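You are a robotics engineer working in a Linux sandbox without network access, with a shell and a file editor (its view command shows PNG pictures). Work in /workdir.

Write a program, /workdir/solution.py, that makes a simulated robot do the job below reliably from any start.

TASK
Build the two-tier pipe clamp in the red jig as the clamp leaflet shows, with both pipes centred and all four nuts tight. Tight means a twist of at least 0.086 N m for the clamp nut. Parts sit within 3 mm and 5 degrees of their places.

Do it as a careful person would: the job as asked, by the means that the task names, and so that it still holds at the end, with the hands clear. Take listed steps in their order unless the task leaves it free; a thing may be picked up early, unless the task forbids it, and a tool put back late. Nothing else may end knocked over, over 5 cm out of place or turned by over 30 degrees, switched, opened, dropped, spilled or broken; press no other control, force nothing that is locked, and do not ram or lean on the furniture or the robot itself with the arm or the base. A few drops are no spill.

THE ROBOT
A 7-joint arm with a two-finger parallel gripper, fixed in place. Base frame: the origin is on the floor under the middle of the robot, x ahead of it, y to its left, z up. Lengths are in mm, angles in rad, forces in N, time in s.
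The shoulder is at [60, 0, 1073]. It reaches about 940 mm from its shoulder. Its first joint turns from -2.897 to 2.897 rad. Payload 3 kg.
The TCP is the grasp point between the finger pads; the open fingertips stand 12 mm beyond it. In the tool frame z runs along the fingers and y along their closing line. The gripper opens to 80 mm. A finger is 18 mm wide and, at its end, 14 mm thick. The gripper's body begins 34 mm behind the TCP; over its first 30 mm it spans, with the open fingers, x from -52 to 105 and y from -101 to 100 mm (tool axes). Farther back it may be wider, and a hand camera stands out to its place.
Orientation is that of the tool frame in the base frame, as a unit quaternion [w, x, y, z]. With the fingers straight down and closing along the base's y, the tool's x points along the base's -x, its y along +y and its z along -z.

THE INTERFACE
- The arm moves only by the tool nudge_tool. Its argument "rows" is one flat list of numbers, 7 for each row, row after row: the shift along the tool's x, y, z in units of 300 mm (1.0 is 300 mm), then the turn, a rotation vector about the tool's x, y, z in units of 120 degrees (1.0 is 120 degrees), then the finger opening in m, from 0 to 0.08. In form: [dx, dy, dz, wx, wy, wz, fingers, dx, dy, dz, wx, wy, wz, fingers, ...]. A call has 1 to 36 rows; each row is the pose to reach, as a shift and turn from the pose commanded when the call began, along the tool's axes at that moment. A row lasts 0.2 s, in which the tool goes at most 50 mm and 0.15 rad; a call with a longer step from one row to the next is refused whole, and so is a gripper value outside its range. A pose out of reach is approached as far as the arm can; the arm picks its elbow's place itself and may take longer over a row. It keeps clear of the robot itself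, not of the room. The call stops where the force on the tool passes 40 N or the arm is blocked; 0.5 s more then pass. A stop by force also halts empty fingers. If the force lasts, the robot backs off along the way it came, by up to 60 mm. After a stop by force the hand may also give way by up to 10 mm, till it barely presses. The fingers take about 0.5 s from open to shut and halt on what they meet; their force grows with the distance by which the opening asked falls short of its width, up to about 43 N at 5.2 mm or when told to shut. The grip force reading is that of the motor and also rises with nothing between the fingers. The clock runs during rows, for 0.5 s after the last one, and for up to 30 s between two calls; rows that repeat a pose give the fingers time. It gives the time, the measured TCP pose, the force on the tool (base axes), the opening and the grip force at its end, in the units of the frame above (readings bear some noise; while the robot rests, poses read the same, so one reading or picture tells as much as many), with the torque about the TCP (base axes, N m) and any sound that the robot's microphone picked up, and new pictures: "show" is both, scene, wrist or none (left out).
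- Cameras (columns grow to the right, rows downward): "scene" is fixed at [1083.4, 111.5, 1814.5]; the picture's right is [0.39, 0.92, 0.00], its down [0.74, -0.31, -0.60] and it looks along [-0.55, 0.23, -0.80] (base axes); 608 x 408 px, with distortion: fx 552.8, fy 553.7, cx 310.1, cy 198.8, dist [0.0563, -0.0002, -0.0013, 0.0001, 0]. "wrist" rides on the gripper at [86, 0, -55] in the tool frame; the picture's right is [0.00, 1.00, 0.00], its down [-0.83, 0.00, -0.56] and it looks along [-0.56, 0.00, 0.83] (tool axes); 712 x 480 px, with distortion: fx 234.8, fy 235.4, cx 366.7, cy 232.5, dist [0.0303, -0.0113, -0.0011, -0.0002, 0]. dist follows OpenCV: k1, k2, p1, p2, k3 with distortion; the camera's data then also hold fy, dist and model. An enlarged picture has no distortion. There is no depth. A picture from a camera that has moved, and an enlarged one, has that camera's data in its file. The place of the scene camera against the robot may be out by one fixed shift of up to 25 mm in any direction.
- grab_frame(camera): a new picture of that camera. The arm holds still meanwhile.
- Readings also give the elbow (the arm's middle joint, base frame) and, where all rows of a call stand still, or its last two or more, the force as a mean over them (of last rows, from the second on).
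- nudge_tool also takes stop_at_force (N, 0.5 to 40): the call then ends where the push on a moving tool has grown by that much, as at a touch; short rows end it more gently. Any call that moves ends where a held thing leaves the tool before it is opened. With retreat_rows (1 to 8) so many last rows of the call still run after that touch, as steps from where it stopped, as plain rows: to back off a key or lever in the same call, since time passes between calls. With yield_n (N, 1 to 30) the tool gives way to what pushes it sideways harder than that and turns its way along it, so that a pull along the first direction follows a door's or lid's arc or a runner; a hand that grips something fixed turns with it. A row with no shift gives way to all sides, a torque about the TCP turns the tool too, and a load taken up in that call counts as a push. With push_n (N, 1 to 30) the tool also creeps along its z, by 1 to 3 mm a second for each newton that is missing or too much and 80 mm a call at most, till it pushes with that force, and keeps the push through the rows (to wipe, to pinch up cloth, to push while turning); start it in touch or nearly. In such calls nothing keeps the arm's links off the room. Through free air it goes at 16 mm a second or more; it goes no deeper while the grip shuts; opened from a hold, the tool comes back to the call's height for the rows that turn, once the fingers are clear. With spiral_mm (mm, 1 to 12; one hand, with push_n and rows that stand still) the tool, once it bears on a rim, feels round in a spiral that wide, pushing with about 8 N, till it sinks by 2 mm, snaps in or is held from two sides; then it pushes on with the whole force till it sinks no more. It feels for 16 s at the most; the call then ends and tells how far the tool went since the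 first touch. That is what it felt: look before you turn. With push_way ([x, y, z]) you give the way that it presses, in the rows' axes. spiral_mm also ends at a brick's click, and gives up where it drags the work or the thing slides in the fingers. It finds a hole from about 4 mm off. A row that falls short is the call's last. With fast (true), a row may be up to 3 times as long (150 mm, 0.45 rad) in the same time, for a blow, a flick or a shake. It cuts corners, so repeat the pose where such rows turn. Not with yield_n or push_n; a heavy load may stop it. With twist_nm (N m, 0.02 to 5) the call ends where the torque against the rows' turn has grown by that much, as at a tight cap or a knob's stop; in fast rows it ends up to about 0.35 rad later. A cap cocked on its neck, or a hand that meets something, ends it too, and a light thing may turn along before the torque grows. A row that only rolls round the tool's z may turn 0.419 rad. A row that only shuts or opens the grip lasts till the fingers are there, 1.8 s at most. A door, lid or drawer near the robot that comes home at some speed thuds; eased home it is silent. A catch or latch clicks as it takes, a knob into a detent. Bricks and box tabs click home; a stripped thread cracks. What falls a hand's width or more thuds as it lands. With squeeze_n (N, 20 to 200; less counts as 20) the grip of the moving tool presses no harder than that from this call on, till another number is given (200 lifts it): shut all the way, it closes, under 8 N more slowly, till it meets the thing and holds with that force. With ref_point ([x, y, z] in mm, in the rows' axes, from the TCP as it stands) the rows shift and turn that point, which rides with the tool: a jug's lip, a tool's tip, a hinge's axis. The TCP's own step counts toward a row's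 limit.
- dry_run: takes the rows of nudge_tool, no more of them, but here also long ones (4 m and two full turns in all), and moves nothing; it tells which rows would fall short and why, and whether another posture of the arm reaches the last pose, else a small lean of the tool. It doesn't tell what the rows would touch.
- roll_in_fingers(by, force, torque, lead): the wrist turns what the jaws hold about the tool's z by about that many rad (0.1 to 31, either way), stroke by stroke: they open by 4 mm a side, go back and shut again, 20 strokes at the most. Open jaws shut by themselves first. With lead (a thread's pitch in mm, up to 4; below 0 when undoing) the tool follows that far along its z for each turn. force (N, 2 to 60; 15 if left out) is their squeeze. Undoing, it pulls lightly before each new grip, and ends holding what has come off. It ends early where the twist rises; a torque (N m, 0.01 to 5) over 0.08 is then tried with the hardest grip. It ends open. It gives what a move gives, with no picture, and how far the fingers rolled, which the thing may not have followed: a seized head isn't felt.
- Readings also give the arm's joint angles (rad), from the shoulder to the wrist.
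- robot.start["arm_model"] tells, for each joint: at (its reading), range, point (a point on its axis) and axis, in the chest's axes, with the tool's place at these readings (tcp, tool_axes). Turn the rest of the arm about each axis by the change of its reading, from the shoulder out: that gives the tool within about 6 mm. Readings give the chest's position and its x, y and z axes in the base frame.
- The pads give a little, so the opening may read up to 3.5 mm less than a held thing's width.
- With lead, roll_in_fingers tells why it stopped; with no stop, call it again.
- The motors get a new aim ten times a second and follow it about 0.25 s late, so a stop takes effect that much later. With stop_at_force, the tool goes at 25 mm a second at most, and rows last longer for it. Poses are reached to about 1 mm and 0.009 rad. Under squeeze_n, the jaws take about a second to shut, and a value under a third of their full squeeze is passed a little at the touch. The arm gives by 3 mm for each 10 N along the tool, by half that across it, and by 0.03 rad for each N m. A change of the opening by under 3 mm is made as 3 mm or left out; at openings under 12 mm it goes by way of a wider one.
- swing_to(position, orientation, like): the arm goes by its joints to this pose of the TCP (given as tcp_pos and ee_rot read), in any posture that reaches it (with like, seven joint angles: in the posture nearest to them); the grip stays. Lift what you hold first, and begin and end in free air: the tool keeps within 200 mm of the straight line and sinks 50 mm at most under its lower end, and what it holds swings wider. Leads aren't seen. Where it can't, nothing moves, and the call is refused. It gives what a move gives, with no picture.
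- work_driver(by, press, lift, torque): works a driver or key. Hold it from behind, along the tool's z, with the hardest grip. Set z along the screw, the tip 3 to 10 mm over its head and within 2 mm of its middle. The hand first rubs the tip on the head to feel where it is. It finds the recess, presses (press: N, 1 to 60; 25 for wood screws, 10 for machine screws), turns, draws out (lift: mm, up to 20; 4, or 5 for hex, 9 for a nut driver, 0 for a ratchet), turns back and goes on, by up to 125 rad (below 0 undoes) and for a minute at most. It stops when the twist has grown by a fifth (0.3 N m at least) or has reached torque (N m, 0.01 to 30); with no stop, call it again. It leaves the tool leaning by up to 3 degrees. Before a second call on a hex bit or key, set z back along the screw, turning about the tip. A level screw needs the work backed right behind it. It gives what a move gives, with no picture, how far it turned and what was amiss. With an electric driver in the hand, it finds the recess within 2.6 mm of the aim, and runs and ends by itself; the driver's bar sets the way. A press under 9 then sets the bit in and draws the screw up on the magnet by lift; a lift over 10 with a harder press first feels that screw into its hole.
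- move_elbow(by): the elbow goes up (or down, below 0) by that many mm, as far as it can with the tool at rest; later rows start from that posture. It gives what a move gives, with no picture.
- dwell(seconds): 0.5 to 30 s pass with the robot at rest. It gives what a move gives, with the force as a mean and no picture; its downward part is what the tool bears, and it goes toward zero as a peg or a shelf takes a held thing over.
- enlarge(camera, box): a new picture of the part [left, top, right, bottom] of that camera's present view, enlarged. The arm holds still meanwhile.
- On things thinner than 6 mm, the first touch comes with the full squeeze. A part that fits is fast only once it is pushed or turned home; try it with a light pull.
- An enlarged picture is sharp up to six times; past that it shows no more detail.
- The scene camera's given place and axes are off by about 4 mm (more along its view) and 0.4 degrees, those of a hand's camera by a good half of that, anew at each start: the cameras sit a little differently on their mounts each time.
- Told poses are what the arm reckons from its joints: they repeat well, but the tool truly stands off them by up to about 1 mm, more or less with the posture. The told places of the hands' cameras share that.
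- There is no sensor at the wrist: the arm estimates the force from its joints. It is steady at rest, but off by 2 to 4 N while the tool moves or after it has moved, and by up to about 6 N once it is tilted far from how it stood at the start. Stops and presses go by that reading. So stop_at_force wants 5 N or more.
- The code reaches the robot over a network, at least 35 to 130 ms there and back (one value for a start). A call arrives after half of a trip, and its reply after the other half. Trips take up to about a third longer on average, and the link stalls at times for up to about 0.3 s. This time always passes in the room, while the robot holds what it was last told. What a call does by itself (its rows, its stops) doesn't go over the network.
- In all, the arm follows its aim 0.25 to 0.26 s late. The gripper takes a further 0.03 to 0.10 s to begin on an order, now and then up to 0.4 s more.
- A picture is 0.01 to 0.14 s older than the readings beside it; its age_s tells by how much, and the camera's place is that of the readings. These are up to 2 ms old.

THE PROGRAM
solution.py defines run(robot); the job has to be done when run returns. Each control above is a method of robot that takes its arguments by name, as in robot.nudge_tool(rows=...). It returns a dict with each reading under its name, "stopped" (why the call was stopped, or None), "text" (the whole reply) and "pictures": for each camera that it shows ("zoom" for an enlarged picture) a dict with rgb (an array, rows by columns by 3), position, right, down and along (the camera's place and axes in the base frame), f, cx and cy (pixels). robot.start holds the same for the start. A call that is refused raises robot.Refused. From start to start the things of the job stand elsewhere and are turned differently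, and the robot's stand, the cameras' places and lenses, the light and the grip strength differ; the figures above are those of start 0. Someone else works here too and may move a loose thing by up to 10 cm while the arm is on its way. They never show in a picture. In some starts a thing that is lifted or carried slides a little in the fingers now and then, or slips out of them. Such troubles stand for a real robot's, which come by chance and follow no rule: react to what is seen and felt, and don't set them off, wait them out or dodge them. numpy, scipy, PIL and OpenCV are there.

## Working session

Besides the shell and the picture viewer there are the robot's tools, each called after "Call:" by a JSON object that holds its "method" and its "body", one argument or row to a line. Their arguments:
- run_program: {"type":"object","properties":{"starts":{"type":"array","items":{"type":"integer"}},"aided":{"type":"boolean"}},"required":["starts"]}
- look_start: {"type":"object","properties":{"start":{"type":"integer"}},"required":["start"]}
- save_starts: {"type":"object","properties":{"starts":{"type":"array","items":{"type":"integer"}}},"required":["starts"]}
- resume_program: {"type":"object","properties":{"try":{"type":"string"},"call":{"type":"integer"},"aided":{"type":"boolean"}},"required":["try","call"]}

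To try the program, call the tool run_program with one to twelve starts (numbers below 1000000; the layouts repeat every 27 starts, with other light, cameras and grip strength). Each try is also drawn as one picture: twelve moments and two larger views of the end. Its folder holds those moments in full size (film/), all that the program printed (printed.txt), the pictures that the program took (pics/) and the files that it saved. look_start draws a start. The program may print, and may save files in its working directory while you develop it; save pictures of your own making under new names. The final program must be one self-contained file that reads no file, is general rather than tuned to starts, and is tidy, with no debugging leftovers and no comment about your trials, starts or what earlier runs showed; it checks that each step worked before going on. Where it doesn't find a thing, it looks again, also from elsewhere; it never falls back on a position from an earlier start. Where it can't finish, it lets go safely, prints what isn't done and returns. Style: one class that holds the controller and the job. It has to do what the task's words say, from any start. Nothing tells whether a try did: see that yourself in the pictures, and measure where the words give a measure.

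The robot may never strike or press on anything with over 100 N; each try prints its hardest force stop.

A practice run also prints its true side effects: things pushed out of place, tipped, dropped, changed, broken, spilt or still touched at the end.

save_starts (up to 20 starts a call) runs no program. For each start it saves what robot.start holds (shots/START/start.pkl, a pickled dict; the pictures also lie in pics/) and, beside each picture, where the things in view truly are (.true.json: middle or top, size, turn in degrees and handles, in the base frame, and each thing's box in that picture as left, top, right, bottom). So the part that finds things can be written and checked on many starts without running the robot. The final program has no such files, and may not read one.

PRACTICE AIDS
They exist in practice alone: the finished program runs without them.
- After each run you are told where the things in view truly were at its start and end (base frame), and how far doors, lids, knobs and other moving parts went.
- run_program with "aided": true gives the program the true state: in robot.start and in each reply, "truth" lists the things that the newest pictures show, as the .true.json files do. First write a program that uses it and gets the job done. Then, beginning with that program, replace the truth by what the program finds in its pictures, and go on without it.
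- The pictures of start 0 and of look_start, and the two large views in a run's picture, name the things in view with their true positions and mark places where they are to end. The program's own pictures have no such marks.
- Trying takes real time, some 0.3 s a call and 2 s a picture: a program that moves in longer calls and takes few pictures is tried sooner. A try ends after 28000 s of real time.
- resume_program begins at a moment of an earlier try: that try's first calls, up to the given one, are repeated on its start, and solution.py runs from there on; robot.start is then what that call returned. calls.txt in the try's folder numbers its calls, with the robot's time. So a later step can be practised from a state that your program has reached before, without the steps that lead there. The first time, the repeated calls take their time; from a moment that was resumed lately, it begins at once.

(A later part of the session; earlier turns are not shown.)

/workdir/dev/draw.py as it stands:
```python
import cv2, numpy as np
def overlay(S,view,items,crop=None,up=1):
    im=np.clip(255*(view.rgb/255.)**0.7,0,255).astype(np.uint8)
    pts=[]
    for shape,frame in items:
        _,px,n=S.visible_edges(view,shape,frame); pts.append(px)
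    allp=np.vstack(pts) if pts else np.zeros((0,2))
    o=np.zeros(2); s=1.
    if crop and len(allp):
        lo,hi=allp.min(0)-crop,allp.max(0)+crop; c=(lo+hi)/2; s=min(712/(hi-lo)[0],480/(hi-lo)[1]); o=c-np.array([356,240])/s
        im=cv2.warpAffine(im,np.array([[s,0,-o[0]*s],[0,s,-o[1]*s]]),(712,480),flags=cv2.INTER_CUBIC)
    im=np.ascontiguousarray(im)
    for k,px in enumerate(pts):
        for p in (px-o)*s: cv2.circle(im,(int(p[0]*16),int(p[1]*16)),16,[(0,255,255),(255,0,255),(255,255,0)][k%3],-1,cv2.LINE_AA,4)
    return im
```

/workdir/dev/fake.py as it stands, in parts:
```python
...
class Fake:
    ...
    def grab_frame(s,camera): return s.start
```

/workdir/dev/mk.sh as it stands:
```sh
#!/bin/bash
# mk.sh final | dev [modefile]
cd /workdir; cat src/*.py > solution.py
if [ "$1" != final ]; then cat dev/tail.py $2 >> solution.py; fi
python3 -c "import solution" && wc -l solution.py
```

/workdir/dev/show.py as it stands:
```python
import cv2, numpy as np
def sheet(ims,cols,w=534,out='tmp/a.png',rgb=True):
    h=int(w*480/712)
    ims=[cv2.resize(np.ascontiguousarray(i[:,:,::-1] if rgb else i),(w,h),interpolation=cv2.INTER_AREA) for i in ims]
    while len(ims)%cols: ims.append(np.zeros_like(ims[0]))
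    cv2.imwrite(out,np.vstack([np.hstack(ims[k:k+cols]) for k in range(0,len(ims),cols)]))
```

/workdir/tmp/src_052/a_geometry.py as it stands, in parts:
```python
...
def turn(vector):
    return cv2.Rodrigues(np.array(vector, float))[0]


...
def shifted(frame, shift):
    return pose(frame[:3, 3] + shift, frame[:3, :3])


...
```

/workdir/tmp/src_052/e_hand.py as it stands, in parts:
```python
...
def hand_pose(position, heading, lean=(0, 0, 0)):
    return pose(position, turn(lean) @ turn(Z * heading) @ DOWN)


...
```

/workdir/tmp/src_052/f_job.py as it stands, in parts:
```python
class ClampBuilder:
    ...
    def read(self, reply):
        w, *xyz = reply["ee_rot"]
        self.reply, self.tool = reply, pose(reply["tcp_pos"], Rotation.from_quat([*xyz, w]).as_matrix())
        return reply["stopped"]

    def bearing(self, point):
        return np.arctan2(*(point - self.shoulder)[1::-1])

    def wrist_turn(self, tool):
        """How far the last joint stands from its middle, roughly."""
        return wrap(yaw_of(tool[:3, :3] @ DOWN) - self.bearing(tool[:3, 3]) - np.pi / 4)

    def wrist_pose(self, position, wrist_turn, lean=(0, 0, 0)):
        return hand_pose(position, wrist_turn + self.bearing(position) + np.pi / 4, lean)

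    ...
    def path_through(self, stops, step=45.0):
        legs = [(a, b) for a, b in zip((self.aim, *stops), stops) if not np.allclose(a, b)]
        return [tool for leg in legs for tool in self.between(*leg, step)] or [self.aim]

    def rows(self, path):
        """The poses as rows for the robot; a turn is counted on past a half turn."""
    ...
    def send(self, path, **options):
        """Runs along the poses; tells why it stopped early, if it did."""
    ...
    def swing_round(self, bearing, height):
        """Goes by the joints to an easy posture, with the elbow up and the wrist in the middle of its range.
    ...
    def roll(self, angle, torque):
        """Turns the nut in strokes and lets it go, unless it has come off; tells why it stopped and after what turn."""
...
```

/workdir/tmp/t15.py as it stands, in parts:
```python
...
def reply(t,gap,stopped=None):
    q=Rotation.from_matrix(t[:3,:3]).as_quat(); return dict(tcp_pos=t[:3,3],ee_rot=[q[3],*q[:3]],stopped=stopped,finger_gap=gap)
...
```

```bash
cd /workdir && sed -n 420,917p src/f_job.py
```

```text
        screens = [*screens, *self.load(), *(thing for thing in self.assembly() if thing.shape is not shape)]
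        top = apply(frame, CORNERS * (60, 32, 14) + Z * 38) if self.built else corners(JIG, frame, 4)
        view = self.look(top, screens)
        guesses = [shifted(frame, (x, y, 0)) for x, y in product((-4, 0, 4), repeat=2)]
        found, match = refit(view, shape, frame, guesses, slack=STANDING)
        if match > POOR_FIT:
            self.place_clamp(found if self.built else found @ IN_JIG)
            step = self.jig.frame[2, 3] - JIG.half[2] - BOARD.half[2] - self.board.frame[2, 3]
            self.board.frame = shifted(self.board.frame, Z * np.clip(step, -1, 1) / 5)
        return match > POOR_FIT

    def place_clamp(self, frame):
        self.clamp = levelled(frame)
        self.jig.frame = self.clamp @ inverse(IN_JIG)

    def load(self):
        return [] if self.held is None else [thing_at(self.held.shape, self.tool @ self.held.frame)]

    def find_clamp(self):
        """Finds the jig again, with what is built in it, after it has been moved."""
        before, ground = self.clamp, underside(JIG, self.jig.frame)
        for _, view in self.tour(apply(self.jig.frame, 80 * np.array([0 * X, Y, -Y, X, -X]))):
            view.screens = view.screens[:2] + self.load()
            guesses = [guess @ IN_JIG for guess in outline_matches(view, JIG, ground, most=3)]
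            if self.built:
                guesses += outline_matches(view, STUD_TIPS, underside(STUD_PLATE, before), most=3)
            for guess in [before] + guesses:
                turned = wrap(yaw_of(guess) - yaw_of(before), np.pi)
                self.place_clamp(pose(guess[:3, 3], turn(Z * turned) @ before[:3, :3]))
                if self.measure_clamp():
                    return True
            self.place_clamp(before)
        return False

    def measure_load(self):
        """Measures how the held part sits in the fingers. A pipe is seen too much from its end to tell a slide."""
        held = self.held
        view = self.look_at(held.shape, self.tool @ held.frame, 10)
        view.camera, view.screens = inverse(self.tool) @ view.camera, hand_screens(np.eye(4), held.width)
        step = 2 if held.shape is NUT else 4
        slips = product((0, -step, step, -2 * step, 2 * step), (0, step, 2 * step), (0, -0.2, 0.2))
        guesses = [pose((x, 0, z), turn(Y * pitch)) @ held.frame for x, z, pitch in slips]
        frame, match = refit(view, held.shape, held.frame, guesses, slack=GRIPPED, reaches=fit_reaches(held.shape))
        if held.shape.round:
            frame = frame @ pose(X * local(frame, held.frame[:3, 3])[0])
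        if match > POOR_FIT:
            held.frame = upright(held.shape, frame, -Z)
        else:
            self.read(self.robot.dwell(seconds=2))
        if self.is_empty():
            raise RuntimeError(f"the {held.shape.name} has left the fingers")
        return match > POOR_FIT

    def is_empty(self):
        return self.reply["finger_gap"] < 3

    def is_built(self):
        return len(self.built) == len(STEPS)

    # ------------------------------------------------------------ planning

    def plan_fitting(self, step, grip, width, margin=0.7):
        """The best way to put a part that is held like this in its place: its pose there, and how far above that
        it is let go. None if there is no way."""
        shape, options = step.shape, []
        grip = upright(shape, grip, -Z)
        if shape is NUT and (abs(grip[0, 3]) > 1.6 or -grip[2, 2] < np.cos(0.08) or not 8.5 < grip[2, 3] < 12
                             or width != NUT_WIDTH):
            return None
        longest_fall = np.clip(entry_height(step) - 7, 0, 60) if goes_on_studs(shape) else 0
        for yaw in np.arange(0, 6.28, shape.period):
            place = step.frame @ pose(rotation=turn(Z * yaw))
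            tool = self.clamp @ place @ inverse(grip)
            if self.strain(tool) > OUT_OF_REACH or tool[2, 2] > -0.8:
                continue
            if shape is NUT:
                options.append(Record(place=place, fall=0, cost=abs(self.wrist_turn(tool) - 1.2)))
                continue
            hand = self.arm_points(tool, width, width + RELEASE)
            things, fall = [self.board] + self.assembly(), None
            for lift in np.linspace(longest_fall, 0, int(longest_fall / 2) + 1):
                if gaps(hand + Z * lift, things, margin + 1).min() < margin:
                    break
                fall = lift
            if fall is not None:
                faces_out = tool[:3, 0] @ (tool[:3, 3] - self.clamp[:3, 3]) > 25
                options.append(Record(place=place, fall=fall, cost=fall / 15 + self.effort(tool) + 0.5 * faces_out))
        return min(options, key=attrgetter("cost"), default=None)

    def handling(self, shape, grasp):
        """The cost of a grasp, leaving the surroundings aside."""
        spoilt = sum(np.all(apart(grasp.tool, tool) < np.array((8, 0.15))) for tool in self.spoilt_grasps)
        turned = apart(grasp.tool, self.aim)[1] > 0.18
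        return awkwardness(shape, grasp) + self.effort(grasp.tool) + 0.7 * turned + 8 * spoilt

    def plan_grasp(self, part, step):
        """The best grasp; one that lets the part go straight to its place is much preferred."""
        things = [thing for thing in self.things()
                  if thing.shape.long or apart(thing.frame, part.frame)[0] < 200]
        fittings, best, tried = {}, Record(cost=np.inf), []

        def cost(grasp):
            hand, way = self.arm_points(grasp.tool, grasp.opening), grasp.tool[:3, 2]
            swept = np.vstack([hand, hand - 12 * way, hand - STAND_OFF * way, hand + 30 * Z])
            return self.handling(part.shape, grasp) + self.crowding(swept, things)

        def better(grasp):
            grasp.cost = grasp.own_cost = cost(grasp)
            if grasp.cost < best.cost:
                grip = held_pose(grasp, part.frame)
                key = grasp.width, *np.round(grip[:3, 2:], 2).ravel()
                if key not in fittings:
                    fittings[key] = self.plan_fitting(step, grip, grasp.width, margin=3)
                grasp.cost += (16 if part.shape.long else 8) * (fittings[key] is None)
            return min(best, grasp, key=attrgetter("cost"))

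        options = grasps(part.shape, part.frame, step.frame[2, :3] if part.shape.sided else Z)
        options = [(self.handling(part.shape, option), option) for option in options]
        for least, grasp in sorted(options, key=itemgetter(0)):
            if least < best.cost:
                best, tried = better(grasp), tried + [grasp]
        if best.own_cost > 2 * EASY:
            kinds = {grasp.tool[:3, 1].tobytes(): grasp for grasp in sorted(tried, key=lambda option: -option.own_cost)}
            for grasp in sorted(kinds.values(), key=attrgetter("own_cost"))[:8]:
                change = optimize.fmin(lambda change, start=grasp: cost(varied(start, change)), np.zeros(5), maxfun=250,
                                       initial_simplex=2 * np.eye(6, 5), disp=False)
                best = better(varied(grasp, change))
        if best.cost > IMPOSSIBLE:
            self.doubt(part)
            raise RuntimeError(f"the hand cannot get at the {part.shape.name}")
        return best

    def free_spots(self, shape):
        """The roomiest spots on the board, each with a cost."""
        spots = apply(self.board.frame, level_grid((-266, -126), (267, 127), 14, BOARD.half[2]).reshape(-1, 3))
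        room = np.min([thing.shape.distance(local(thing.frame, spots + 4 * Z)) for thing in self.things()[1:]], axis=0)
        costs = (0.2 * np.maximum(shape.half.max() + 25 - room, 0) + norm(spots - self.aim[:3, 3]) / 300
                 + 0.1 * np.maximum(190 - norm(spots - self.jig.frame[:3, 3]), 0)
                 + 0.05 * np.maximum(np.abs(norm((spots - self.shoulder)[:, :2]) - 550) - 170, 0))
        return sorted(zip(costs, spots), key=itemgetter(0))[:120]

    def plan_setting_down(self, step):
        """The pose of the hand that lays the held part on a free spot, as nearly the right way up as it can.
        For want of room the part goes back to where it was taken."""
        shape, grip, things = self.held.shape, self.held.frame, self.things()
        best = Record(cost=IMPOSSIBLE, tool=self.held.taken_at)
        for spot_cost, spot in self.free_spots(shape):
            for yaw in np.arange(12) * np.pi / 6 + yaw_of(self.board.frame):
                flat = turn(Z * yaw) @ step.frame[:3, :3]
                righting = turn_vector(swing(flat @ grip[2, :3], -Z))
                for tilt in np.unique(np.maximum(norm(righting) - np.arange(8) * 0.13, 0)):
                    tool = pose(spot, turn(unit(righting) * tilt) @ flat) @ inverse(grip)
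                    tool = shifted(tool, Z * (spot[2] + 1 - self.outline(tool)[:, 2].min()))
                    quarter_turns_left = int(tilt > 0.8) + int(tilt > 1.9)
                    drop = underside(shape, tool @ grip) - spot[2]
                    cost = spot_cost + 10 * tilt + 20 * quarter_turns_left + drop + self.effort(tool)
                    if cost > best.cost:
                        continue
                    footprint = hull(shape, tool @ grip) * (1, 1, 0) + Z * (spot[2] + 4)
                    on_board = np.all(np.abs(local(self.board.frame, footprint)[:, :2]) < BOARD.half[:2] - 8)
                    if on_board and gaps(footprint, things[1:]).min() > 5.5:
                        cost += self.crowding(self.arm_points(tool, self.held.width + RELEASE), things)
                        best = min(best, Record(cost=cost, tool=tool), key=attrgetter("cost"))
            if best.cost < spot_cost + 5:
                break
        return best.tool

    # ------------------------------------------------------------ handling

    def choose(self, step):
        """The part that suits the step best."""
        def cost(part):
            wrong_way = part.shape.sided and part.frame[2, 2] * step.frame[2, 2] < 0.5
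            return wrong_way * (10 - 3 * part.frame[2, 2] * step.frame[2, 2]) + apart(part.frame, self.clamp)[0] / 300

        if self.missing(step.shape) > 0:
            self.search(step.shape)
        parts = [part for part in self.loose if part.shape is step.shape]
        if not parts:
            raise RuntimeError(f"no {step.shape.name} is to be found")
        return min(parts, key=cost)

    def check_place(self, part):
        """Measures a loose part anew, since it may have been moved."""
        self.forget(part)
        view = self.look_at(part.shape, part.frame, 16, self.assembly() + self.loose)
        frame, match = self.locate(view, part.shape, part.frame)
        if match < (POOR_FIT if part.shape.long and apart(frame, part.frame)[0] < 4 else FAIR_FIT):
            self.doubt(part)
            raise RuntimeError(f"the {part.shape.name} was no longer where it had been seen")
        part.frame, part.match = frame, match
        self.loose.append(part)

    def approach(self, part, step):
        """Looks at a part from close by till the hand is ready over it; gives the grasp."""
        looks = 0
        for _ in range(12):
            grasp = self.plan_grasp(part, step)
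            ready, onward = grasp.tool @ pose(Z * -STAND_OFF), (grasp.tool, self.raised(grasp.tool))
            if looks and np.all(apart(self.aim, ready) < np.array((16, 0.25))) and self.can_follow(*onward):
                return grasp
            self.move(self.raised(self.aim))
            self.opening = grasp.opening
            self.spoilt_grasps.append(grasp.tool)
            if self.travel(ready, *onward):
                looks += 1
                if looks > 3:
                    return grasp
                self.check_place(part)
            self.spoilt_grasps.pop()
        raise RuntimeError(f"the arm cannot reach the {part.shape.name}")

    def take(self, part, step):
        """Grips a part, checks its width between the fingers and lifts it."""
        grasp = self.approach(part, step)
        self.opening = grasp.opening
        self.spoilt_grasps.append(grasp.tool)
        self.move_exactly(grasp.tool @ pose(Z * -min(part.shape.half[2] + 10, 22)))
        if self.feel_way(grasp.tool @ inverse(self.tool) @ self.aim) > 2.5:
            self.move(grasp.tool @ pose(Z * -STAND_OFF))
            raise RuntimeError(f"the hand met something on its way to the {part.shape.name}")
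        self.set_fingers(0.0)
        if not -4 < self.reply["finger_gap"] - grasp.width < 2 + 20 * norm(np.cross(grasp.tool[:3, 1], grasp.across)):
            self.set_fingers(grasp.opening)
            raise RuntimeError(f"the fingers missed the {part.shape.name}")
        self.spoilt_grasps.pop()
        self.forget(part)
        grasp.tool = self.tool
        self.held = Record(shape=part.shape, frame=held_pose(grasp, part.frame), width=grasp.width, taken_at=self.tool)
        self.move(shifted(self.aim, 12 * Z), self.raised(shifted(self.aim, 12 * Z)))

    def let_go(self):
        """Opens the fingers just clear of the held part; tells where it was."""
        frame = self.tool @ self.held.frame
        self.set_fingers(min(self.held.width + RELEASE, WIDE_OPEN))
        self.held = None
        return frame

    def set_down(self, step):
        """Lays the held part on a free spot, from where it can be taken in a better way."""
        for _ in range(10):
            target = self.plan_setting_down(step)
            if self.travel(shifted(target, 12 * Z), target, self.raised(target)):
                break
        else:
            raise RuntimeError(f"the arm reaches no place to lay the {step.shape.name} down")
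        self.feel_way(target, 6.0)
        frame = levelled(upright(step.shape, self.let_go()))
        over_ground = underside(step.shape, frame) - self.ground(frame[:3, 3])
        drop = gaps(hull(step.shape, frame), self.things(), over_ground).min()
        self.loose.append(thing_at(step.shape, shifted(frame, -drop * Z)))

    def hover(self, step):
        """Holds the part right over its place, measuring both; gives the plan, or None if the grip will not do."""
        top, measured = STUD_PLATE.half[2] if self.built else JIG.half[2] - IN_JIG[2, 3], False
        for _ in range(6):
            plan = self.plan_fitting(step, self.held.frame, self.held.width)
            if plan is None:
                return None
            seated = self.clamp @ plan.place @ inverse(self.held.frame)
            target = shifted(seated, Z * (top + 20 - underside(step.shape, step.frame)))
            if measured and np.all(apart(self.tool, target) < np.array((5, 0.06))):
                return plan
            measured = self.travel(target, seated, target)
            if measured and not self.measure_load():
                return None
            if measured and not self.measure_clamp() and not self.find_clamp():
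                self.set_down(step)
                self.find_clamp()
                raise RuntimeError("the jig was no longer where it had been seen")
        return None

    def lower(self, step, plan):
        """Lowers the held part to where it is let go, feeling for the way in if it lands on a rim."""
        shape, entry = step.shape, entry_height(step)
        seated = self.clamp @ plan.place @ inverse(self.held.frame)
        self.move_exactly(shifted(seated, Z * (entry + 4)))
        target = shifted(seated, Z * (entry - 2 if shape is NUT else plan.fall))
        short = self.feel_way(target @ inverse(self.tool) @ self.aim, 6.0 if shape is NUT else 8.0)
        caught = short > (1.5 if shape is STUD_PLATE else 2.5) and not self.is_empty()
        if caught and not shape.round and shape is not NUT:
            if self.tool[2, 3] - seated[2, 3] > entry - 3 or shape is STUD_PLATE:
                self.send([self.aim] * 2, push_n=8, spiral_mm=3, push_way=(-self.aim[2, :3]).tolist())
            if shape is not STUD_PLATE:
                self.feel_way(shifted(self.aim, Z * min(target[2, 3] - self.tool[2, 3], 0)), 12.0)
        highest = entry + 1.5 if shape is NUT else entry - 5 if goes_on_studs(shape) else 3.5
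        if self.is_empty() or self.tool[2, 3] - seated[2, 3] > highest:
            raise RuntimeError(f"the {shape.name} did not go in")

    def seating(self, step):
        """Looks how a part sits: its offset along the clamp, or None if it is not in its place.
        If it is seen close to its place, it then counts as a loose part again.
        In the finished clamp a pipe can only slide, so a poorer likeness will do."""
        shape, needed = step.shape, POOR_FIT * (0.8 if self.is_built() else 1)
        self.move(self.raised(shifted(self.aim, 30 * Z)))
        for again in (False, True):
            if shape.round:
                self.view_pipe(step, again)
            elif again:
                self.view_from_above(self.clamp[:3, 3], 200, yaw_of(self.aim[:3, :3] @ DOWN) + np.arange(1.5, 5, 0.5))
            if not self.measure_clamp(thing_at(shape, self.clamp @ step.frame)):
                continue
            seat = self.clamp @ step.frame
            view = self.look_at(shape, seat, 12 + 16 * X * shape.round, self.assembly(step))
            guesses = [shifted(seat, Z * rise) for rise in range(5, 30, 5)]
            slides = [seat @ pose(X * x) for x in range(-24, 25, 3) if shape.round or abs(x) < 15]
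            frame, match = best_fit(view, shape, slides, slack=STANDING) if shape.round else fit(view, shape, seat)
            if match < FAIR_FIT and not self.is_built():
                free = refit(view, shape, frame, guesses + slides)
                frame, match = (frame, match) if shape.round and free[1] < CLEARLY_BETTER * match else free
            frame = upright(shape, frame)
            offset, slack = local(seat, frame[:3, 3]), (26 if shape.round else 2.5, 2.5, 2.5)
            if match > needed and np.all(np.abs(offset) < slack) and apart(frame, seat)[1] < 0.06:
                return offset[0]
            if again and match > FAIR_FIT and not self.explained(shape, frame):
                self.loose.append(thing_at(shape, frame))
        return None

    def end_hold(self, step, offset):
        """The leaning pose in which the hand takes a pipe by an end, best by the one that stands out."""
        holds = {side: self.clamp @ step.frame @ hand_pose((side * (step.shape.half[0] + max(side * offset, 0)), 0, 2),
                                                           np.arccos(side), Y * side * 0.85) for side in (1, -1)}
        return holds[min(holds, key=lambda side: self.effort(holds[side]) - side * offset / 4)]

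    def plan_slide(self, step, offset):
        """Where the hand takes a pipe and how it slides it, to undo as much of an offset as there is room for."""
        covered = step.shape is THICK_PIPE and self.is_built()
        hold, along = self.end_hold(step, offset) if covered else self.clamp @ self.pipe_hold, self.clamp[:3, 0]
        hand, things = self.arm_points(hold, self.opening, self.opening - RELEASE), self.assembly(step)
        low, high = (side * next((x for x in range(30) if gaps(hand + side * (x + 1) * along, things).min() < 0.5), 30)
                     for side in (-1, 1))
        stroke = np.clip(offset, low - high - 1, high - low + 1)
        start = np.clip(np.clip(0, low + stroke, high + stroke), low, high)
        return shifted(hold, start * along), -stroke * along

    def centre_pipe(self, step, tolerances):
        """Slides a pipe along its grooves till it is seen centred; tells whether it is."""
        opening = 2 * step.shape.half[1] + RELEASE
        for tolerance in tolerances:
            offset = self.seating(step)
            if offset is None or abs(offset) < tolerance:
                return offset is not None
            self.opening = opening
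            grip, stroke = self.plan_slide(step, offset)
            if self.travel(self.raised(grip), grip) and self.feel_way(grip) < 2.5:
                self.set_fingers(0.0)
                with suppress(RuntimeError):
                    self.move_exactly(shifted(self.tool, stroke))
                self.set_fingers(opening)
        return False

    def release(self, step):
        """Lets the part go and tells whether it sits in its place."""
        self.let_go()
        if not step.shape.round:
            return self.seating(step) is not None
        self.pipe_hold = inverse(self.clamp) @ self.tool
        return self.centre_pipe(step, (0.8, 1.0, 1.2, 1.5, 2.0))

    def roll(self, angle, torque):
        """Turns the nut in strokes and lets it go, unless it has come off; tells why it stopped and after what turn."""
        stopped = self.read(self.robot.roll_in_fingers(by=angle, lead=np.sign(angle) * THREAD_PITCH, torque=torque))
        rolled = self.reply.get("fingers rolled", 0)
        self.aim, self.opening, self.held = self.tool, self.reply["finger_gap"], None
        if stopped and "come off" in stopped:
            self.opening, self.held = 0.0, Record(shape=NUT, frame=NUT_GRIP, width=NUT_WIDTH, taken_at=self.tool)
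        elif self.opening < NUT_WIDTH + 3:
            self.set_fingers(NUT_WIDTH + RELEASE)
        self.unwind()
        return stopped, rolled

    def feel_for_nut(self):
        self.set_fingers(0.0)
        gap = self.reply["finger_gap"]
        self.set_fingers(NUT_WIDTH + RELEASE)
        if gap < NUT_WIDTH - 3:
            raise RuntimeError("the nut has fallen off its stud")

    def follow_nut(self, step, expected):
        """Sets the open fingers plumb round the nut on its stud; tells how far the nut is above its seat."""
        seat, pads = apply(self.clamp, step.frame[:3, 3]), self.tool @ NUT_GRIP
        flats = turn(Z * yaw_of(pads))
        view = self.look_at(NUT, pose(seat + 2 * Z, flats), 10)
        guesses = [pose((x, y, seat[2] + rise), flats) for x, y, _ in (seat, pads[:3, 3]) for rise in range(0, 9, 2)]
        seen, match = best_fit(view, NUT, guesses, slack=(2, 2, 10, 0.01, 0.01, 0.3), reaches=fit_reaches(NUT))
        x, y, z = seen[:3, 3] if match > FAIR_FIT else seat + expected * Z
        self.move(*(pose((x, y, height), flats) @ inverse(NUT_GRIP) for height in (pads[2, 3], max(z, seat[2]))))
        if match <= FAIR_FIT:
            self.feel_for_nut()
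        return z - seat[2]

    def return_to_nut(self, nut, step):
        """Goes back to a nut that is on its stud already; lifting it might lift the whole clamp."""
        self.forget(nut)
        headings = yaw_of(nut.frame) + np.pi / 2 + np.arange(6) * NUT.period
        if not self.travel(min((hand_pose(nut.frame[:3, 3] + 30 * Z, way) for way in headings), key=self.effort)):
            raise RuntimeError("the arm cannot reach the nut on its stud")
        self.set_fingers(NUT_WIDTH + RELEASE)
        self.measure_clamp(nut)
        self.follow_nut(step, 0)

    def screw_down(self, step):
        """Runs the nut down till it is seen on its plate and twice withstands the full torque, or all that the
        fingers can give. A nut that does not get there is taken off again."""
        rise, down, tightenings, jams = entry_height(step), False, 0, 0
        for _ in range(9):
            stopped, rolled = self.roll(5 * np.pi, NUT_TORQUE)
            tight = "torque" in stopped if stopped else down
            rise = self.follow_nut(step, rise - THREAD_PITCH * rolled / (2 * np.pi))
            down = rise < 3
            tightenings, jams = (tightenings + down, jams + (not down)) if tight else (0, 0)
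            if tightenings == 2:
                self.feel_for_nut()
                return
            if jams == 3:
                break
        for _ in range(3):
            if self.held is None:
                self.roll(-5 * np.pi, 2 * NUT_TORQUE)
        raise RuntimeError("the nut did not run down its stud")

    # ------------------------------------------------------------ the job

    def try_step(self, step):
        """Takes a part, fits it and checks it, going on from whatever the hand holds."""
        def over_its_place(frame):
            return norm((frame - self.clamp @ step.frame)[:2, 3]) < 9

        if self.held is not None and self.is_empty():
            may_sit = over_its_place(self.let_go()) and not step.shape.round and step.shape is not NUT
            if may_sit and self.seating(step) is not None:
                return
        if self.held is None:
            part = self.choose(step)
            if part.shape is NUT and over_its_place(part.frame):
                self.return_to_nut(part, step)
                self.screw_down(step)
                return
            self.take(part, step)
            self.measure_load()
        plan = self.hover(step)
        if plan is None:
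            self.set_down(step)
            raise RuntimeError(f"the {step.shape.name} could not be fitted as it was held")
        self.lower(step, plan)
        if step.shape is NUT:
            self.screw_down(step)
        elif not self.release(step):
            raise RuntimeError(f"the {step.shape.name} does not sit in its place")

    def do_step(self, step):
        self.spoilt_grasps = []
        for tries_left in reversed(range(12)):
            try:
                self.try_step(step)
                self.built.append(step)
                return
            except (RuntimeError, self.robot.Refused) as trouble:
                if not tries_left:
                    raise
                print(f"Going for the {step.shape.name} again: {str(trouble).split(';')[0]}.")
            self.retreat()

    def check_pipes(self):
        """Centres a pipe again if it has crept along its grooves while the nuts went on."""
        astray = [step.shape.name for step in STEPS
                  if step.shape.round and not self.centre_pipe(step, (1.6, 1.6, 2.0, 2.5, 2.5))]
        if astray:
            raise RuntimeError(f"the last look does not show the {' and the '.join(astray)} centred")

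    def withdraw(self):
        """Lays down what is still held and takes the hand clear."""
        if self.held is not None:
            self.set_down(STEPS[len(self.built)])
        if self.board is not None:
            self.move(self.raised(self.aim), self.raised(shifted(self.raised(self.aim), 80 * Z)))

    def build(self):
        try:
            self.calibrate_camera()
            self.find_jig()
            self.place_clamp(self.jig.frame @ IN_JIG)
            self.survey()
            for step in STEPS:
                self.do_step(step)
            self.check_pipes()
            print("The clamp is built and its four nuts are tight.")
        except (RuntimeError, self.robot.Refused) as trouble:
            left = ", ".join(step.shape.name for step in STEPS[len(self.built):])
            print(f"Stopped: {trouble}. Parts not fitted: {left or 'none'}.")
        try:
            self.withdraw()
        except (RuntimeError, self.robot.Refused) as trouble:
            print(f"The hand is not clear: {trouble}.")


def run(robot):
    ClampBuilder(robot).build()
```

```bash
cd /workdir && cat dev/ed.py && cat dev/tail.py && ls runs | tail -30 && ls runs/052_start172/pics | tail -5 && cat dev/common.py
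```

```text
def rep(name,*pairs):
    import glob
    p=glob.glob('/workdir/src/%s_*.py'%name)[0] if len(name)==1 else '/workdir/'+name; s=open(p).read()
    for a,b in zip(pairs[::2],pairs[1::2]):
        assert s.count(a)==1,(s.count(a),a); s=s.replace(a,b)
    open(p,'w').write(s)
def redef(name,fn,new):
    """replace a whole function/method"""
    import glob,re
    p=glob.glob('/workdir/src/%s_*.py'%name)[0]; s=open(p).read()
    m=re.search(r'^( *)def %s\('%fn,s,re.M); ind=m[1]
    e=re.compile(r'\n\n+(?= {0,%d}\S)'%len(ind)).search(s,m.end()); end=e.start() if e else len(s.rstrip())
    open(p,'w').write(s[:m.start()]+new.strip('\n')+s[end:])


# ---- development wrapper (never part of the final program)
import pickle as _pk, time as _tm, traceback as _tb
def tilt_of(f): return np.arccos(np.clip(f[2,2],-1,1))
def _overlay(view,items):
    im=np.ascontiguousarray(np.clip(255*(view.rgb/255.)**0.7,0,255).astype(np.uint8))
    for shape,frame in items:
        for p in visible_edges(view,shape,frame)[1]: cv2.circle(im,(int(p[0]*16),int(p[1]*16)),18,(0,255,255),-1,cv2.LINE_AA,4)
    return im
def run(robot):
    np.set_printoptions(precision=1,suppress=True,linewidth=200)
    L=open('log.txt','w'); B=ClampBuilder; G=globals(); st=Record(n=0,depth=0,b=None,setbacks=[])
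    def log(*a): print('%6.1f'%st.b.reply['clock'],*a,file=L,flush=True)
    def P(f,ref=None):
        f=f if ref is None else inverse(ref)@f
        return '%s y%.1f t%.1f'%(f[:3,3],np.degrees(np.arctan2(f[1,0],f[0,0])),np.degrees(tilt_of(f)))
    class R:
        start=robot.start; Refused=robot.Refused
        def __getattr__(s,k):
            def f(**a):
                if _tm.time()-t0>MAXREAL: raise KeyboardInterrupt
                r=getattr(robot,k)(**a); o={x:y for x,y in a.items() if x!='rows'}
                if k=='dry_run' and 'short' in r['text']: log('   DRY',r['text'][:200])
                if k=='dwell': log('   before dwell',st.b.reply['tcp_pos'])
                if k not in('enlarge','grab_frame','dry_run') and (r['stopped'] or set(o)-{'stop_at_force'}):
                    log('   call',k,o,'->',(r['stopped'] or '')[:70],'t',r['clock'],'tcp',r['tcp_pos'],'F',r['wrist_force'],'T',r['ft_torque'],'gap',r['finger_gap'],'q7',r['joint angles'][6])
                if k=='roll_in_fingers': log('   TEXT',[l for l in r['text'].split('\n') if 'roll' in l])
                if 'sound' in r.get('text','') or 'heard' in r.get('text',''): log('   SOUND',[l for l in r['text'].split('\n') if 'sound' in l or 'heard' in l])
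                return r
            return f
    def wrapfit(name):
        f=G[name]
        def g(view,shape,guess,*a,**k):
            if name=='best_fit': guess=list(guess)
            st.depth+=1
            try: r=f(view,shape,guess,*a,**k)
            finally: st.depth-=1
            if not st.depth and hasattr(view,'n') and not getattr(view,'area',0):
                g0=guess[0] if name=='best_fit' else guess; nm=getattr(shape,'name','fingers')
                log('  v%d'%view.n,name,nm,'m%.2f'%r[1],'d',r[0][:3,3]-g0[:3,3],'a%.1f'%np.degrees(apart(r[0],g0)[1]),'at',P(r[0]))
                cv2.imwrite('v%03d.jpg'%view.n,_overlay(view,[(shape,r[0])])[:,:,::-1],[1,80])
                _pk.dump(dict(png=cv2.imencode('.jpg',view.rgb,[1,97,cv2.IMWRITE_JPEG_SAMPLING_FACTOR,cv2.IMWRITE_JPEG_SAMPLING_FACTOR_444])[1],camera=view.camera,focal=view.focal,centre=view.centre,shape=nm,guess=g0,result=r,
                    screens=[(getattr(t.shape,'name',None) or (t.shape.half[1]-29)*2,t.frame) for t in view.screens]),open('v%03d.pkl'%view.n,'wb'))
            return r
        G[name]=g
    for n in('fit','best_fit','settle'): wrapfit(n)
    def after(name,fn=None):
        f=getattr(B,name)
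        def g(s,*a,**k):
            t=_tm.process_time()
            try: r=f(s,*a,**k)
            except Exception as e:
                if name=='try_step': log('SETBACK',repr(e)); st.setbacks.append('%d:%s'%(len(s.built),'staged' if 'as it was held' in str(e) else 'slip' if 'left the tool' in str(e) else 'gone' if 'no longer' in str(e) and 'jig' not in str(e) else str(e)[:60]))
                if name=='try_step' and len(st.setbacks)>=MAXSET: raise KeyboardInterrupt
                raise
            if fn: fn(s,r,_tm.process_time()-t,*a)
            return r
        setattr(B,name,g)
    def looked(s,v,t,*a): st.n+=1; v.n=st.n
    def area(s,v,t,p): v.area=1; log(' area v%d'%v.n,local(s.board.frame,p)); cv2.imwrite('v%03d.jpg'%v.n,v.rgb[:,:,::-1])
    def surveyed(s,r,t):
        log('SURVEY cpu %.1f'%t,{k.name:s.missing(k) for k in KINDS if s.missing(k)},'jig',P(s.jig.frame),'board',P(s.board.frame))
        for x in s.loose: log('   ',x.shape.name,P(x.frame,s.board.frame),'m%.2f'%x.match)
        _pk.dump(dict(loose=[(x.shape.name,x.frame,x.match) for x in s.loose],jig=s.jig.frame,board=s.board.frame,clutter=s.clutter.astype(np.float16),correction=s.correction),open('survey.pkl','wb'))
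    after('look',looked); after('picture_of_area',area); after('survey',surveyed); after('try_step')
    after('plan_grasp',lambda s,g,t,p,step: log(' grasp',p.shape.name,P(p.frame,s.board.frame),'grip',P(inverse(g.tool)@p.frame),'w',g.width,'awk %.1f strain %.1f lean %.2f cost %.1f wt %.1f cpu %.1f'%(awkwardness(p.shape,g),s.strain(g.tool),np.arccos(min(1,-g.tool[2,2])),g.cost,s.wrist_turn(g.tool),t)))
    after('plan_setting_down',lambda s,g,t,step: log(' set down',P(g@s.held.frame,s.board.frame),'cpu %.1f'%t))
    after('take',lambda s,r,t,*a: log(' taken gap',s.reply['finger_gap'],'q',np.array(s.reply['joint angles'])))
    after('feel_way',lambda s,r,t,*a: log('  felt short %.1f'%r,'F',s.reply['wrist_force']))
    after('lower',lambda s,r,t,step,plan: log(' lowered',P(s.tool@s.held.frame,s.clamp@step.frame),'fall',plan.fall,'F',s.reply['wrist_force']))
    after('seating',lambda s,r,t,step: log(' seating',r))
    after('do_step',lambda s,r,t,step: log('DONE',len(s.built),step.shape.name,'cpu %.1f real %d'%(t,_tm.time()-t0)))
    t0=_tm.time(); st.b=b=B(R())
    try: MODE(b,log)
    except KeyboardInterrupt: log('ABORTED'); print('aborted')
    except Exception: log(_tb.format_exc()); print(_tb.format_exc()[-200:])
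    print('built',len(b.built),'real',int(_tm.time()-t0),st.setbacks)
MAXSET,MAXREAL=9,9000
def MODE(b,log): b.build()
045_start454
046_start154
047_start154
048_start154
049_start154
050_start160
051_start154
051_start163
051_start164
051_start165
051_start166
051_start167
051_start168
051_start169
051_start170
051_start171
052_start172
052_start173
052_start174
052_start175
052_start176
052_start177
052_start178
052_start179
052_start180
052_start182
052_start183
052_start184
053_start178
054_start178
690_zoom.png
694_zoom.json
694_zoom.png
695_zoom.json
695_zoom.png
import sys,pickle,time,glob,os; sys.path.insert(0,'/workdir/dev'); sys.path.insert(0,'/workdir/tmp')
os.environ['OMP_NUM_THREADS']=os.environ['OPENBLAS_NUM_THREADS']='1'
src=''.join(open(f).read() for f in sorted(glob.glob('/workdir/src/*.py')))
if not os.path.exists('/workdir/tmp/lib.py') or open('/workdir/tmp/lib.py').read()!=src: open('/workdir/tmp/lib.py','w').write(src)
import numpy as np, lib as S, cv2
from lib import *
from draw import overlay
from show import sheet
cv2.setNumThreads(1)
np.set_printoptions(precision=2,suppress=True,linewidth=200)
def load(n):
    d=pickle.load(open(f'/workdir/data/{n}.pkl','rb')); d['C']=pickle.load(open('/workdir/data/cal.pkl','rb'))[n]
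    d['start']=pickle.load(open(f'/workdir/shots/{n}/start.pkl','rb')); return d
BYNAME={s.name:s for s in KINDS+[JIG,BOARD,PALM]}
def loadv(run,start,n):
    d=pickle.load(open('/workdir/runs/%03d_start%d/v%03d.pkl'%(run,start,n),'rb')); return unpack(d)
def unpack(d):
    c=d['camera']; rgb=cv2.imdecode(d['png'],1)
    v=make_view(dict(rgb=rgb,position=c[:3,3],right=c[:3,0],down=c[:3,1],along=c[:3,2],f=d['focal'][0],fy=d['focal'][1],cx=d['centre'][0]+.5,cy=d['centre'][1]+.5))
    v.screens=[thing_at(BYNAME[k] if isinstance(k,str) else hand_shape(round(k)),f) for k,f in d['screens'] if k!='support']
    if v.screens and not any(k=='palm' for k,f in d['screens']): v.screens.insert(1,thing_at(PALM,v.screens[0].frame@pose(Z*-54)))
    v.shape=BYNAME.get(d['shape']); v.guess=d['guess']; v.result=d['result']; return v
def builder(run,start,built=0):
    d=pickle.load(open('/workdir/runs/%03d_start%d/survey.pkl'%(run,start),'rb'))
    b=ClampBuilder(Record(start=pickle.load(open('/workdir/shots/%d/start.pkl'%(start%27),'rb'))))
    b.board,b.jig=thing_at(BOARD,d['board']),thing_at(JIG,d['jig']); b.clamp=d['jig']@IN_JIG; b.clutter=d['clutter'].astype(float); b.correction=d['correction']
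    b.loose=[thing_at(BYNAME[n],f,m) for n,f,m in d['loose']]; b.note_supports()
    for s in STEPS[:built]:
        p=[x for x in b.loose if x.shape is s.shape]
        if p and s.shape is not NUT: b.forget(min(p,key=lambda x:-x.frame[2,2]*s.frame[2,2]))
        b.built.append(s)
    return b
def mapimg(b):
    im=cv2.applyColorMap(np.clip(b.clutter*3,0,255).astype(np.uint8),cv2.COLORMAP_JET)[:,:,::-1].copy(); im[b.clutter==0]=200
    for t in b.things():
        p=((local(b.board.frame,corners(t.shape,t.frame))[:,:2]+MAP_HALF)/CELL).astype(np.int32); cv2.polylines(im,[cv2.convexHull(p)],1,(0,0,0))
    cv2.circle(im,tuple(((local(b.board.frame,b.shoulder)[:2]+MAP_HALF)/CELL).astype(int)),400,(255,255,255))
    return im[::-1]
def tilt_of(f): return np.arccos(np.clip(f[2,2],-1,1))
def loadp(run,start,n,C=np.eye(4)):
    import json
    p='/workdir/runs/%03d_start%d/pics/%03d_zoom'%(run,start,n); d=json.load(open(p+'.json')); d['rgb']=cv2.imread(p+'.png')[:,:,::-1]; return make_view(d,C)
```

```bash
cd /workdir && cat > dev/lastpics.py <<'E'
import sys,glob,cv2,numpy as np
ims=[]
for d in sorted(glob.glob('/workdir/runs/%s_start*'%sys.argv[1])):
    ps=sorted(glob.glob(d+'/pics/*_zoom.png'),key=lambda p:int(p.split('/')[-1].split('_')[0]))
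    im=cv2.imread(ps[-2]); im=np.clip(255*(im/255.)**0.7,0,255).astype(np.uint8); im=cv2.resize(im,(534,360),interpolation=cv2.INTER_AREA)
    cv2.putText(im,d.split('start')[-1],(5,25),0,0.8,(0,255,255),2); ims.append(im)
while len(ims)%3: ims.append(ims[0]*0)
cv2.imwrite('/workdir/tmp/a.png',np.vstack([np.hstack(ims[i:i+3]) for i in range(0,len(ims),3)]))
E
python3 dev/lastpics.py 052; sed -n 590,604p runs/052_start179/calls.txt | cut -c1-220; cat runs/052_start179/printed.txt
```

```text
590 595.8 s nudge_tool
591 596.6 s nudge_tool
592 597.5 s nudge_tool
593 598.4 s nudge_tool
594 599.7 s nudge_tool
595 648.4 s roll_in_fingers
596 650.6 s nudge_tool
597 650.8 s enlarge
598 652.0 s nudge_tool
599 709.1 s roll_in_fingers
600 709.2 s enlarge
601 710.3 s nudge_tool
602 721.1 s roll_in_fingers
603 721.2 s enlarge
604 722.4 s nudge_tool
Going for the green half shell again: stopped in row 4: the held thing left the tool.
Going for the green half shell again: stopped in row 4: the held thing left the tool.
Going for the gold spacer plate again: stopped in row 4: the held thing left the tool.
Going for the gold spacer plate again: stopped in row 4: the held thing left the tool.
Going for the silver cover plate again: stopped in row 4: the held thing left the tool.
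Going for the nut again: the nut could not be fitted as it was held.
The clamp is built and its four nuts are tight.
```

View /workdir/tmp/a.png

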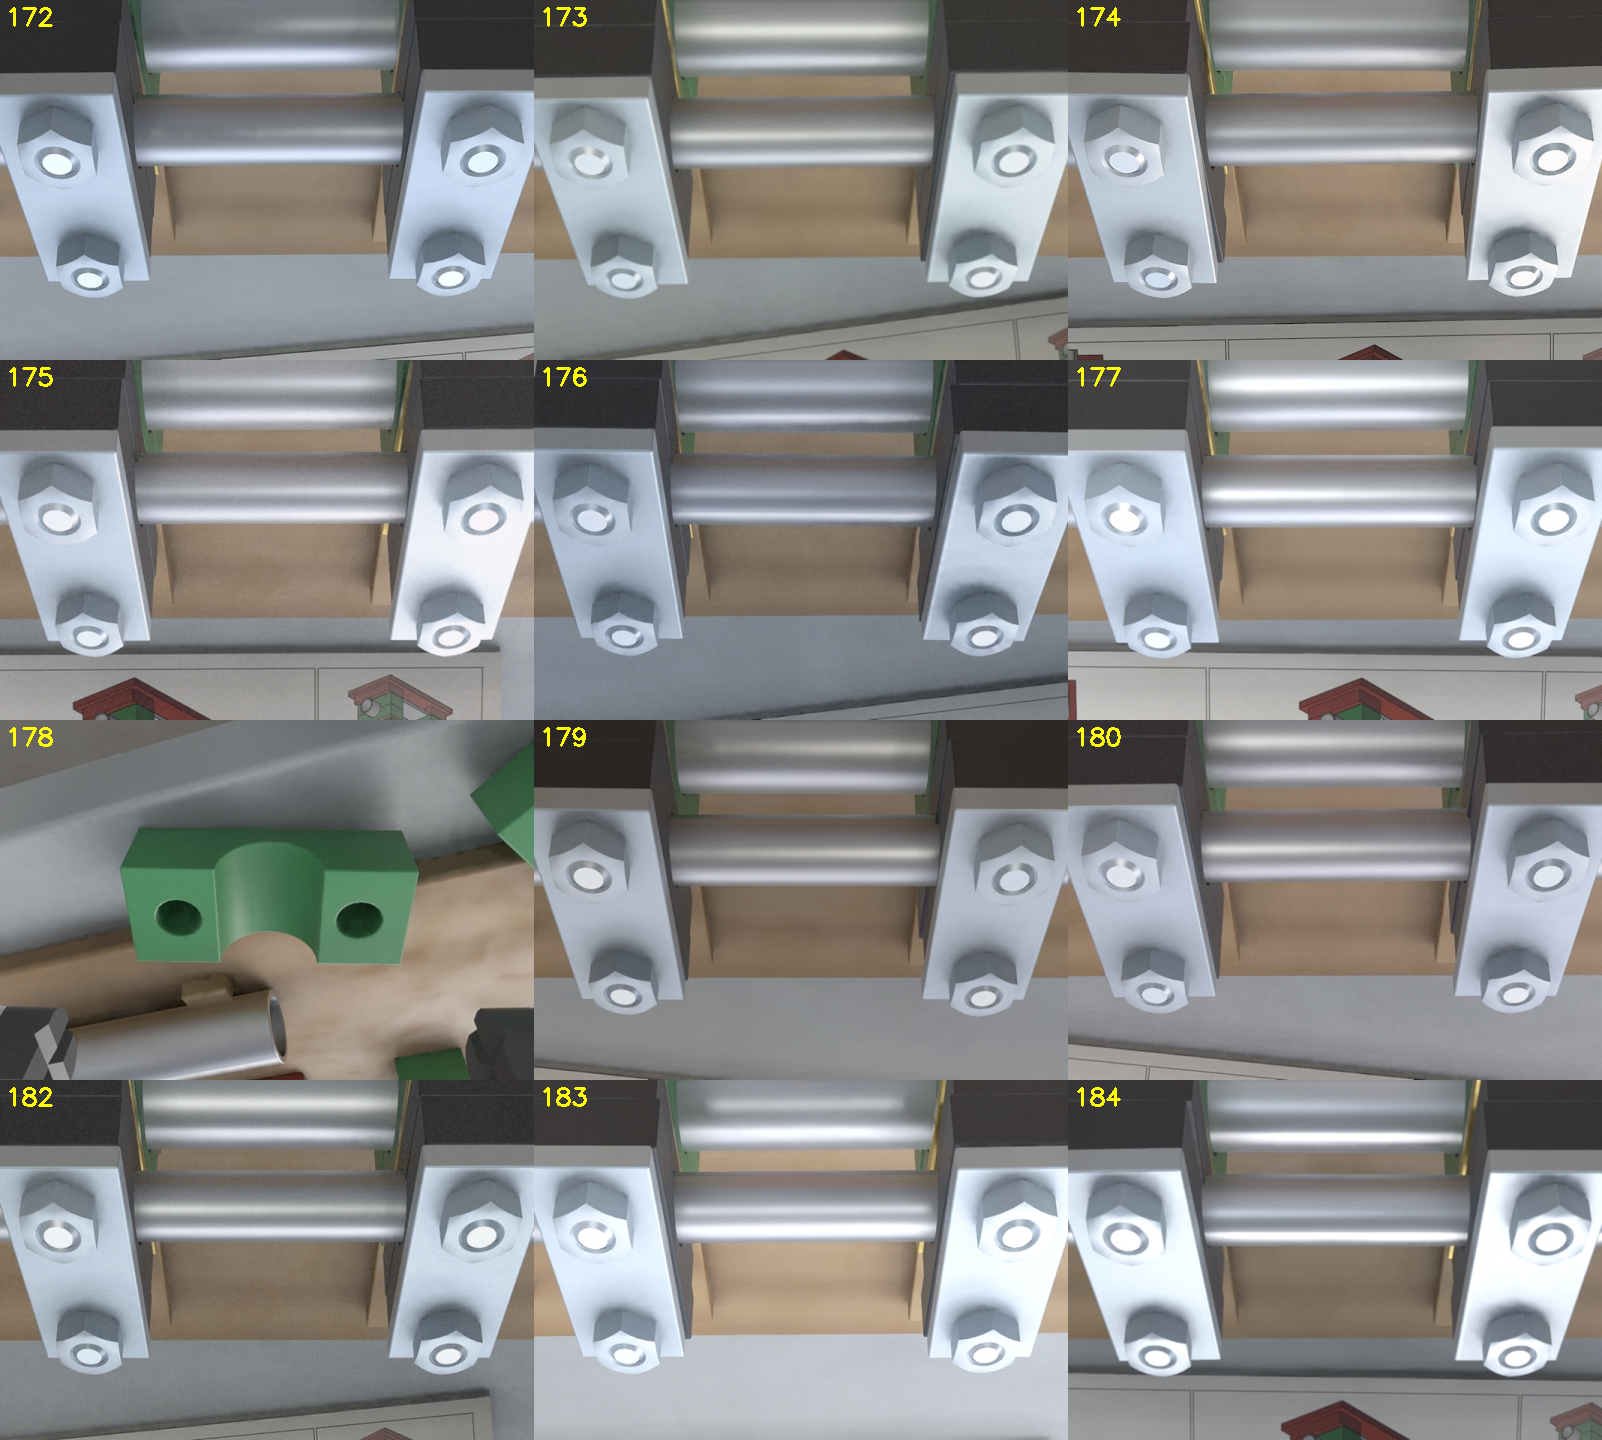

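```bash
cd /workdir && cat > dev/m_res178.py <<'E'
MAXSET,MAXREAL=9,3000
_run=run
def run(robot):
    robot.start['pictures']=robot.grab_frame(camera='wrist')['pictures']; robot.start.setdefault('arm_model',{'point':[[60,0,0]]})
    _run(robot)
def MODE(b,log):
    r=b.robot; b.read(r.dwell(seconds=0.5)); print(b.reply['joint angles'],b.reply['elbow'],b.reply['tcp_pos'],b.tool[:3,2]); b.opening=0
    def dr(name,*t):
        print(name, r.dry_run(rows=b.rows(b.path_through(t)))['text'][:100])
    for h in (30,60,90,120,150): dr('up %d'%h,shifted(b.aim,Z*h))
    print(b.send(b.path_through([shifted(b.aim,Z*60)])),b.reply['joint angles'],b.reply['tcp_pos'])
    b.swing_round(b.bearing(b.aim[:3,3]),b.aim[2,3]+70); print(b.reply['joint angles'],b.reply['finger_gap'],b.reply['clock'],b.reply['tcp_pos'],b.reply['stopped'])
    for yaw in (-0.03,3.11):
        t=hand_pose((326,476,900),yaw); dr('fit %.1f'%b.wrist_turn(t),t)
E
dev/mk.sh dev dev/m_res178.py
```

```text
1821 solution.py
```

Call:
{"method": "resume_program", "body": {
  "try": "052_start178",
  "call": 103
}}

```text
start 178: the program ran to its end; ended at 128 s after 12 calls; force stops 0; side effects: wp low0 is still touched; picture: runs/055_start178/film.png
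truly, at the start (base frame, mm): red clamp jig middle [276.0, 478.0, 760.0], turned -2.0 degrees; stud plate middle [280.0, 588.0, 807.0], turned -2.0 degrees; green half shell middle [168.0, 307.0, 755.0], turned -110.0 degrees; green half shell middle [82.0, 321.0, 758.0], turned 30.0 degrees; thick steel pipe middle [271.0, 364.0, 761.0], turned -93.0 degrees; green half shell middle [16.0, 379.0, 759.0], turned -2.0 degrees; green half shell middle [141.0, 479.0, 759.0], turned -2.0 degrees; gold spacer plate middle [406.0, 363.0, 759.0], turned -2.0 degrees; gold spacer plate middle [466.0, 360.0, 759.0], turned -2.0 degrees; black half shell middle [-81.0, 647.0, 748.0], turned 146.0 degrees; black half shell middle [-17.0, 458.0, 757.0], turned 70.0 degrees; thin steel pipe middle [470.0, 580.0, 758.0], turned 88.0 degrees; black half shell middle [145.0, 584.0, 757.0], turned -2.0 degrees; black half shell middle [85.0, 587.0, 757.0], turned -2.0 degrees; silver cover plate middle [410.0, 463.0, 760.0], turned -2.0 degrees; silver cover plate middle [470.0, 460.0, 760.0], turned -2.0 degrees
truly, at the end (base frame, mm): red clamp jig middle [276.0, 478.0, 760.0], turned -2.0 degrees; stud plate middle [276.0, 478.0, 815.0], turned -2.0 degrees; green half shell middle [168.0, 307.0, 954.0], turned -110.0 degrees; green half shell middle [82.0, 321.0, 758.0], turned 30.0 degrees; thick steel pipe middle [271.0, 364.0, 761.0], turned -93.0 degrees; green half shell middle [16.0, 379.0, 759.0], turned -2.0 degrees; green half shell middle [141.0, 479.0, 759.0], turned -2.0 degrees; gold spacer plate middle [406.0, 363.0, 759.0], turned -2.0 degrees; gold spacer plate middle [466.0, 360.0, 759.0], turned -2.0 degrees; black half shell middle [-81.0, 647.0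, 748.0], turned 146.0 degrees; black half shell middle [-17.0, 458.0, 757.0], turned 70.0 degrees; thin steel pipe middle [470.0, 580.0, 758.0], turned 88.0 degrees; black half shell middle [145.0, 584.0, 757.0], turned -2.0 degrees; black half shell middle [85.0, 587.0, 757.0], turned -2.0 degrees; silver cover plate middle [410.0, 463.0, 760.0], turned -2.0 degrees; silver cover plate middle [470.0, 460.0, 760.0], turned -2.0 degrees
[-0.351, 0.319, 1.744, 2.592, 2.466, -0.464, -2.419] [169.0, 47.1, 1376.9] [170.6, 310.1, 902.8] [ 0.   0.2 -1. ]
up 30 every row is in reach
up 60 every row is in reach
up 90 would fall short: row 3 (row 3: joint 5, 6 at its end (1 is at the shoulder); short by 32.0 mm and 0
up 120 would fall short: row 2, 3 (row 2: joint 5, 6 at its end (1 is at the shoulder); short by 22.0 mm an
up 150 would fall short: row 2, 3, 4 (row 2: joint 5, 6 at its end (1 is at the shoulder); short by 19.0 mm
None [-0.88, 0.246, 2.19, 2.503, 2.852, -0.576, -2.845] [170.1, 310.2, 960.5]
[-0.88, 0.246, 2.19, 2.503, 2.852, -0.576, -2.845] 69.6 127.6 [170.1, 310.2, 960.5] None
fit -1.9 would fall short: row 1, 2, 3, 4, 5, 6, 7, 8, 9, 10 (row 1: joint 5, 6 at its end (1 is at the shoul
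fit 1.3 would fall short: row 1, 2, 3, 4, 5, 6, 7, 8, 9, 10, 11, 12, 13, 14 (row 1: joint 5, 6 at its end (1
built 0 real 4 []
```

```bash
cd /workdir && cat > dev/m_res178.py <<'E'
MAXSET,MAXREAL=9,3000
_run=run
def run(robot):
    robot.start['pictures']=robot.grab_frame(camera='wrist')['pictures']; robot.start.setdefault('arm_model',{'point':[[60,0,0]]})
    _run(robot)
def MODE(b,log):
    r=b.robot; b.read(r.dwell(seconds=0.5)); b.opening=0
    def dr(name,*t):
        print(name, r.dry_run(rows=b.rows(b.path_through(t)))['text'][:60])
    def sw(bearing,rad,h,like):
        tool=b.wrist_pose(b.shoulder*(1,1,0)+turn(Z*bearing)@(rad,0,h),0)
        o=np.roll(Rotation.from_matrix(tool[:3,:3]).as_quat(),1)
        try:
            b.read(r.swing_to(position=tool[:3,3].tolist(),orientation=o.tolist(),**({'like':like} if like else {}))); b.aim=b.tool; print('ok',bearing,rad,h,like,b.reply['joint angles'],b.reply['finger_gap'],b.reply['stopped']); return True
        except r.Refused as e: print(bearing,rad,h,bool(like),str(e)[:160])
    be=round(b.bearing(b.aim[:3,3]),2)
    for rad,h in ((480,1030),(400,1030),(480,1130),(560,1000)):
        if sw(be,rad,h,[be,0,0,2.3,0,1,-.78]) or sw(be,rad,h,None): break
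    for yaw in (-0.03,3.11):
        t=hand_pose((326,476,900),yaw); dr('fit %.1f'%b.wrist_turn(t),t)
E
dev/mk.sh dev dev/m_res178.py
```

```text
1827 solution.py
```

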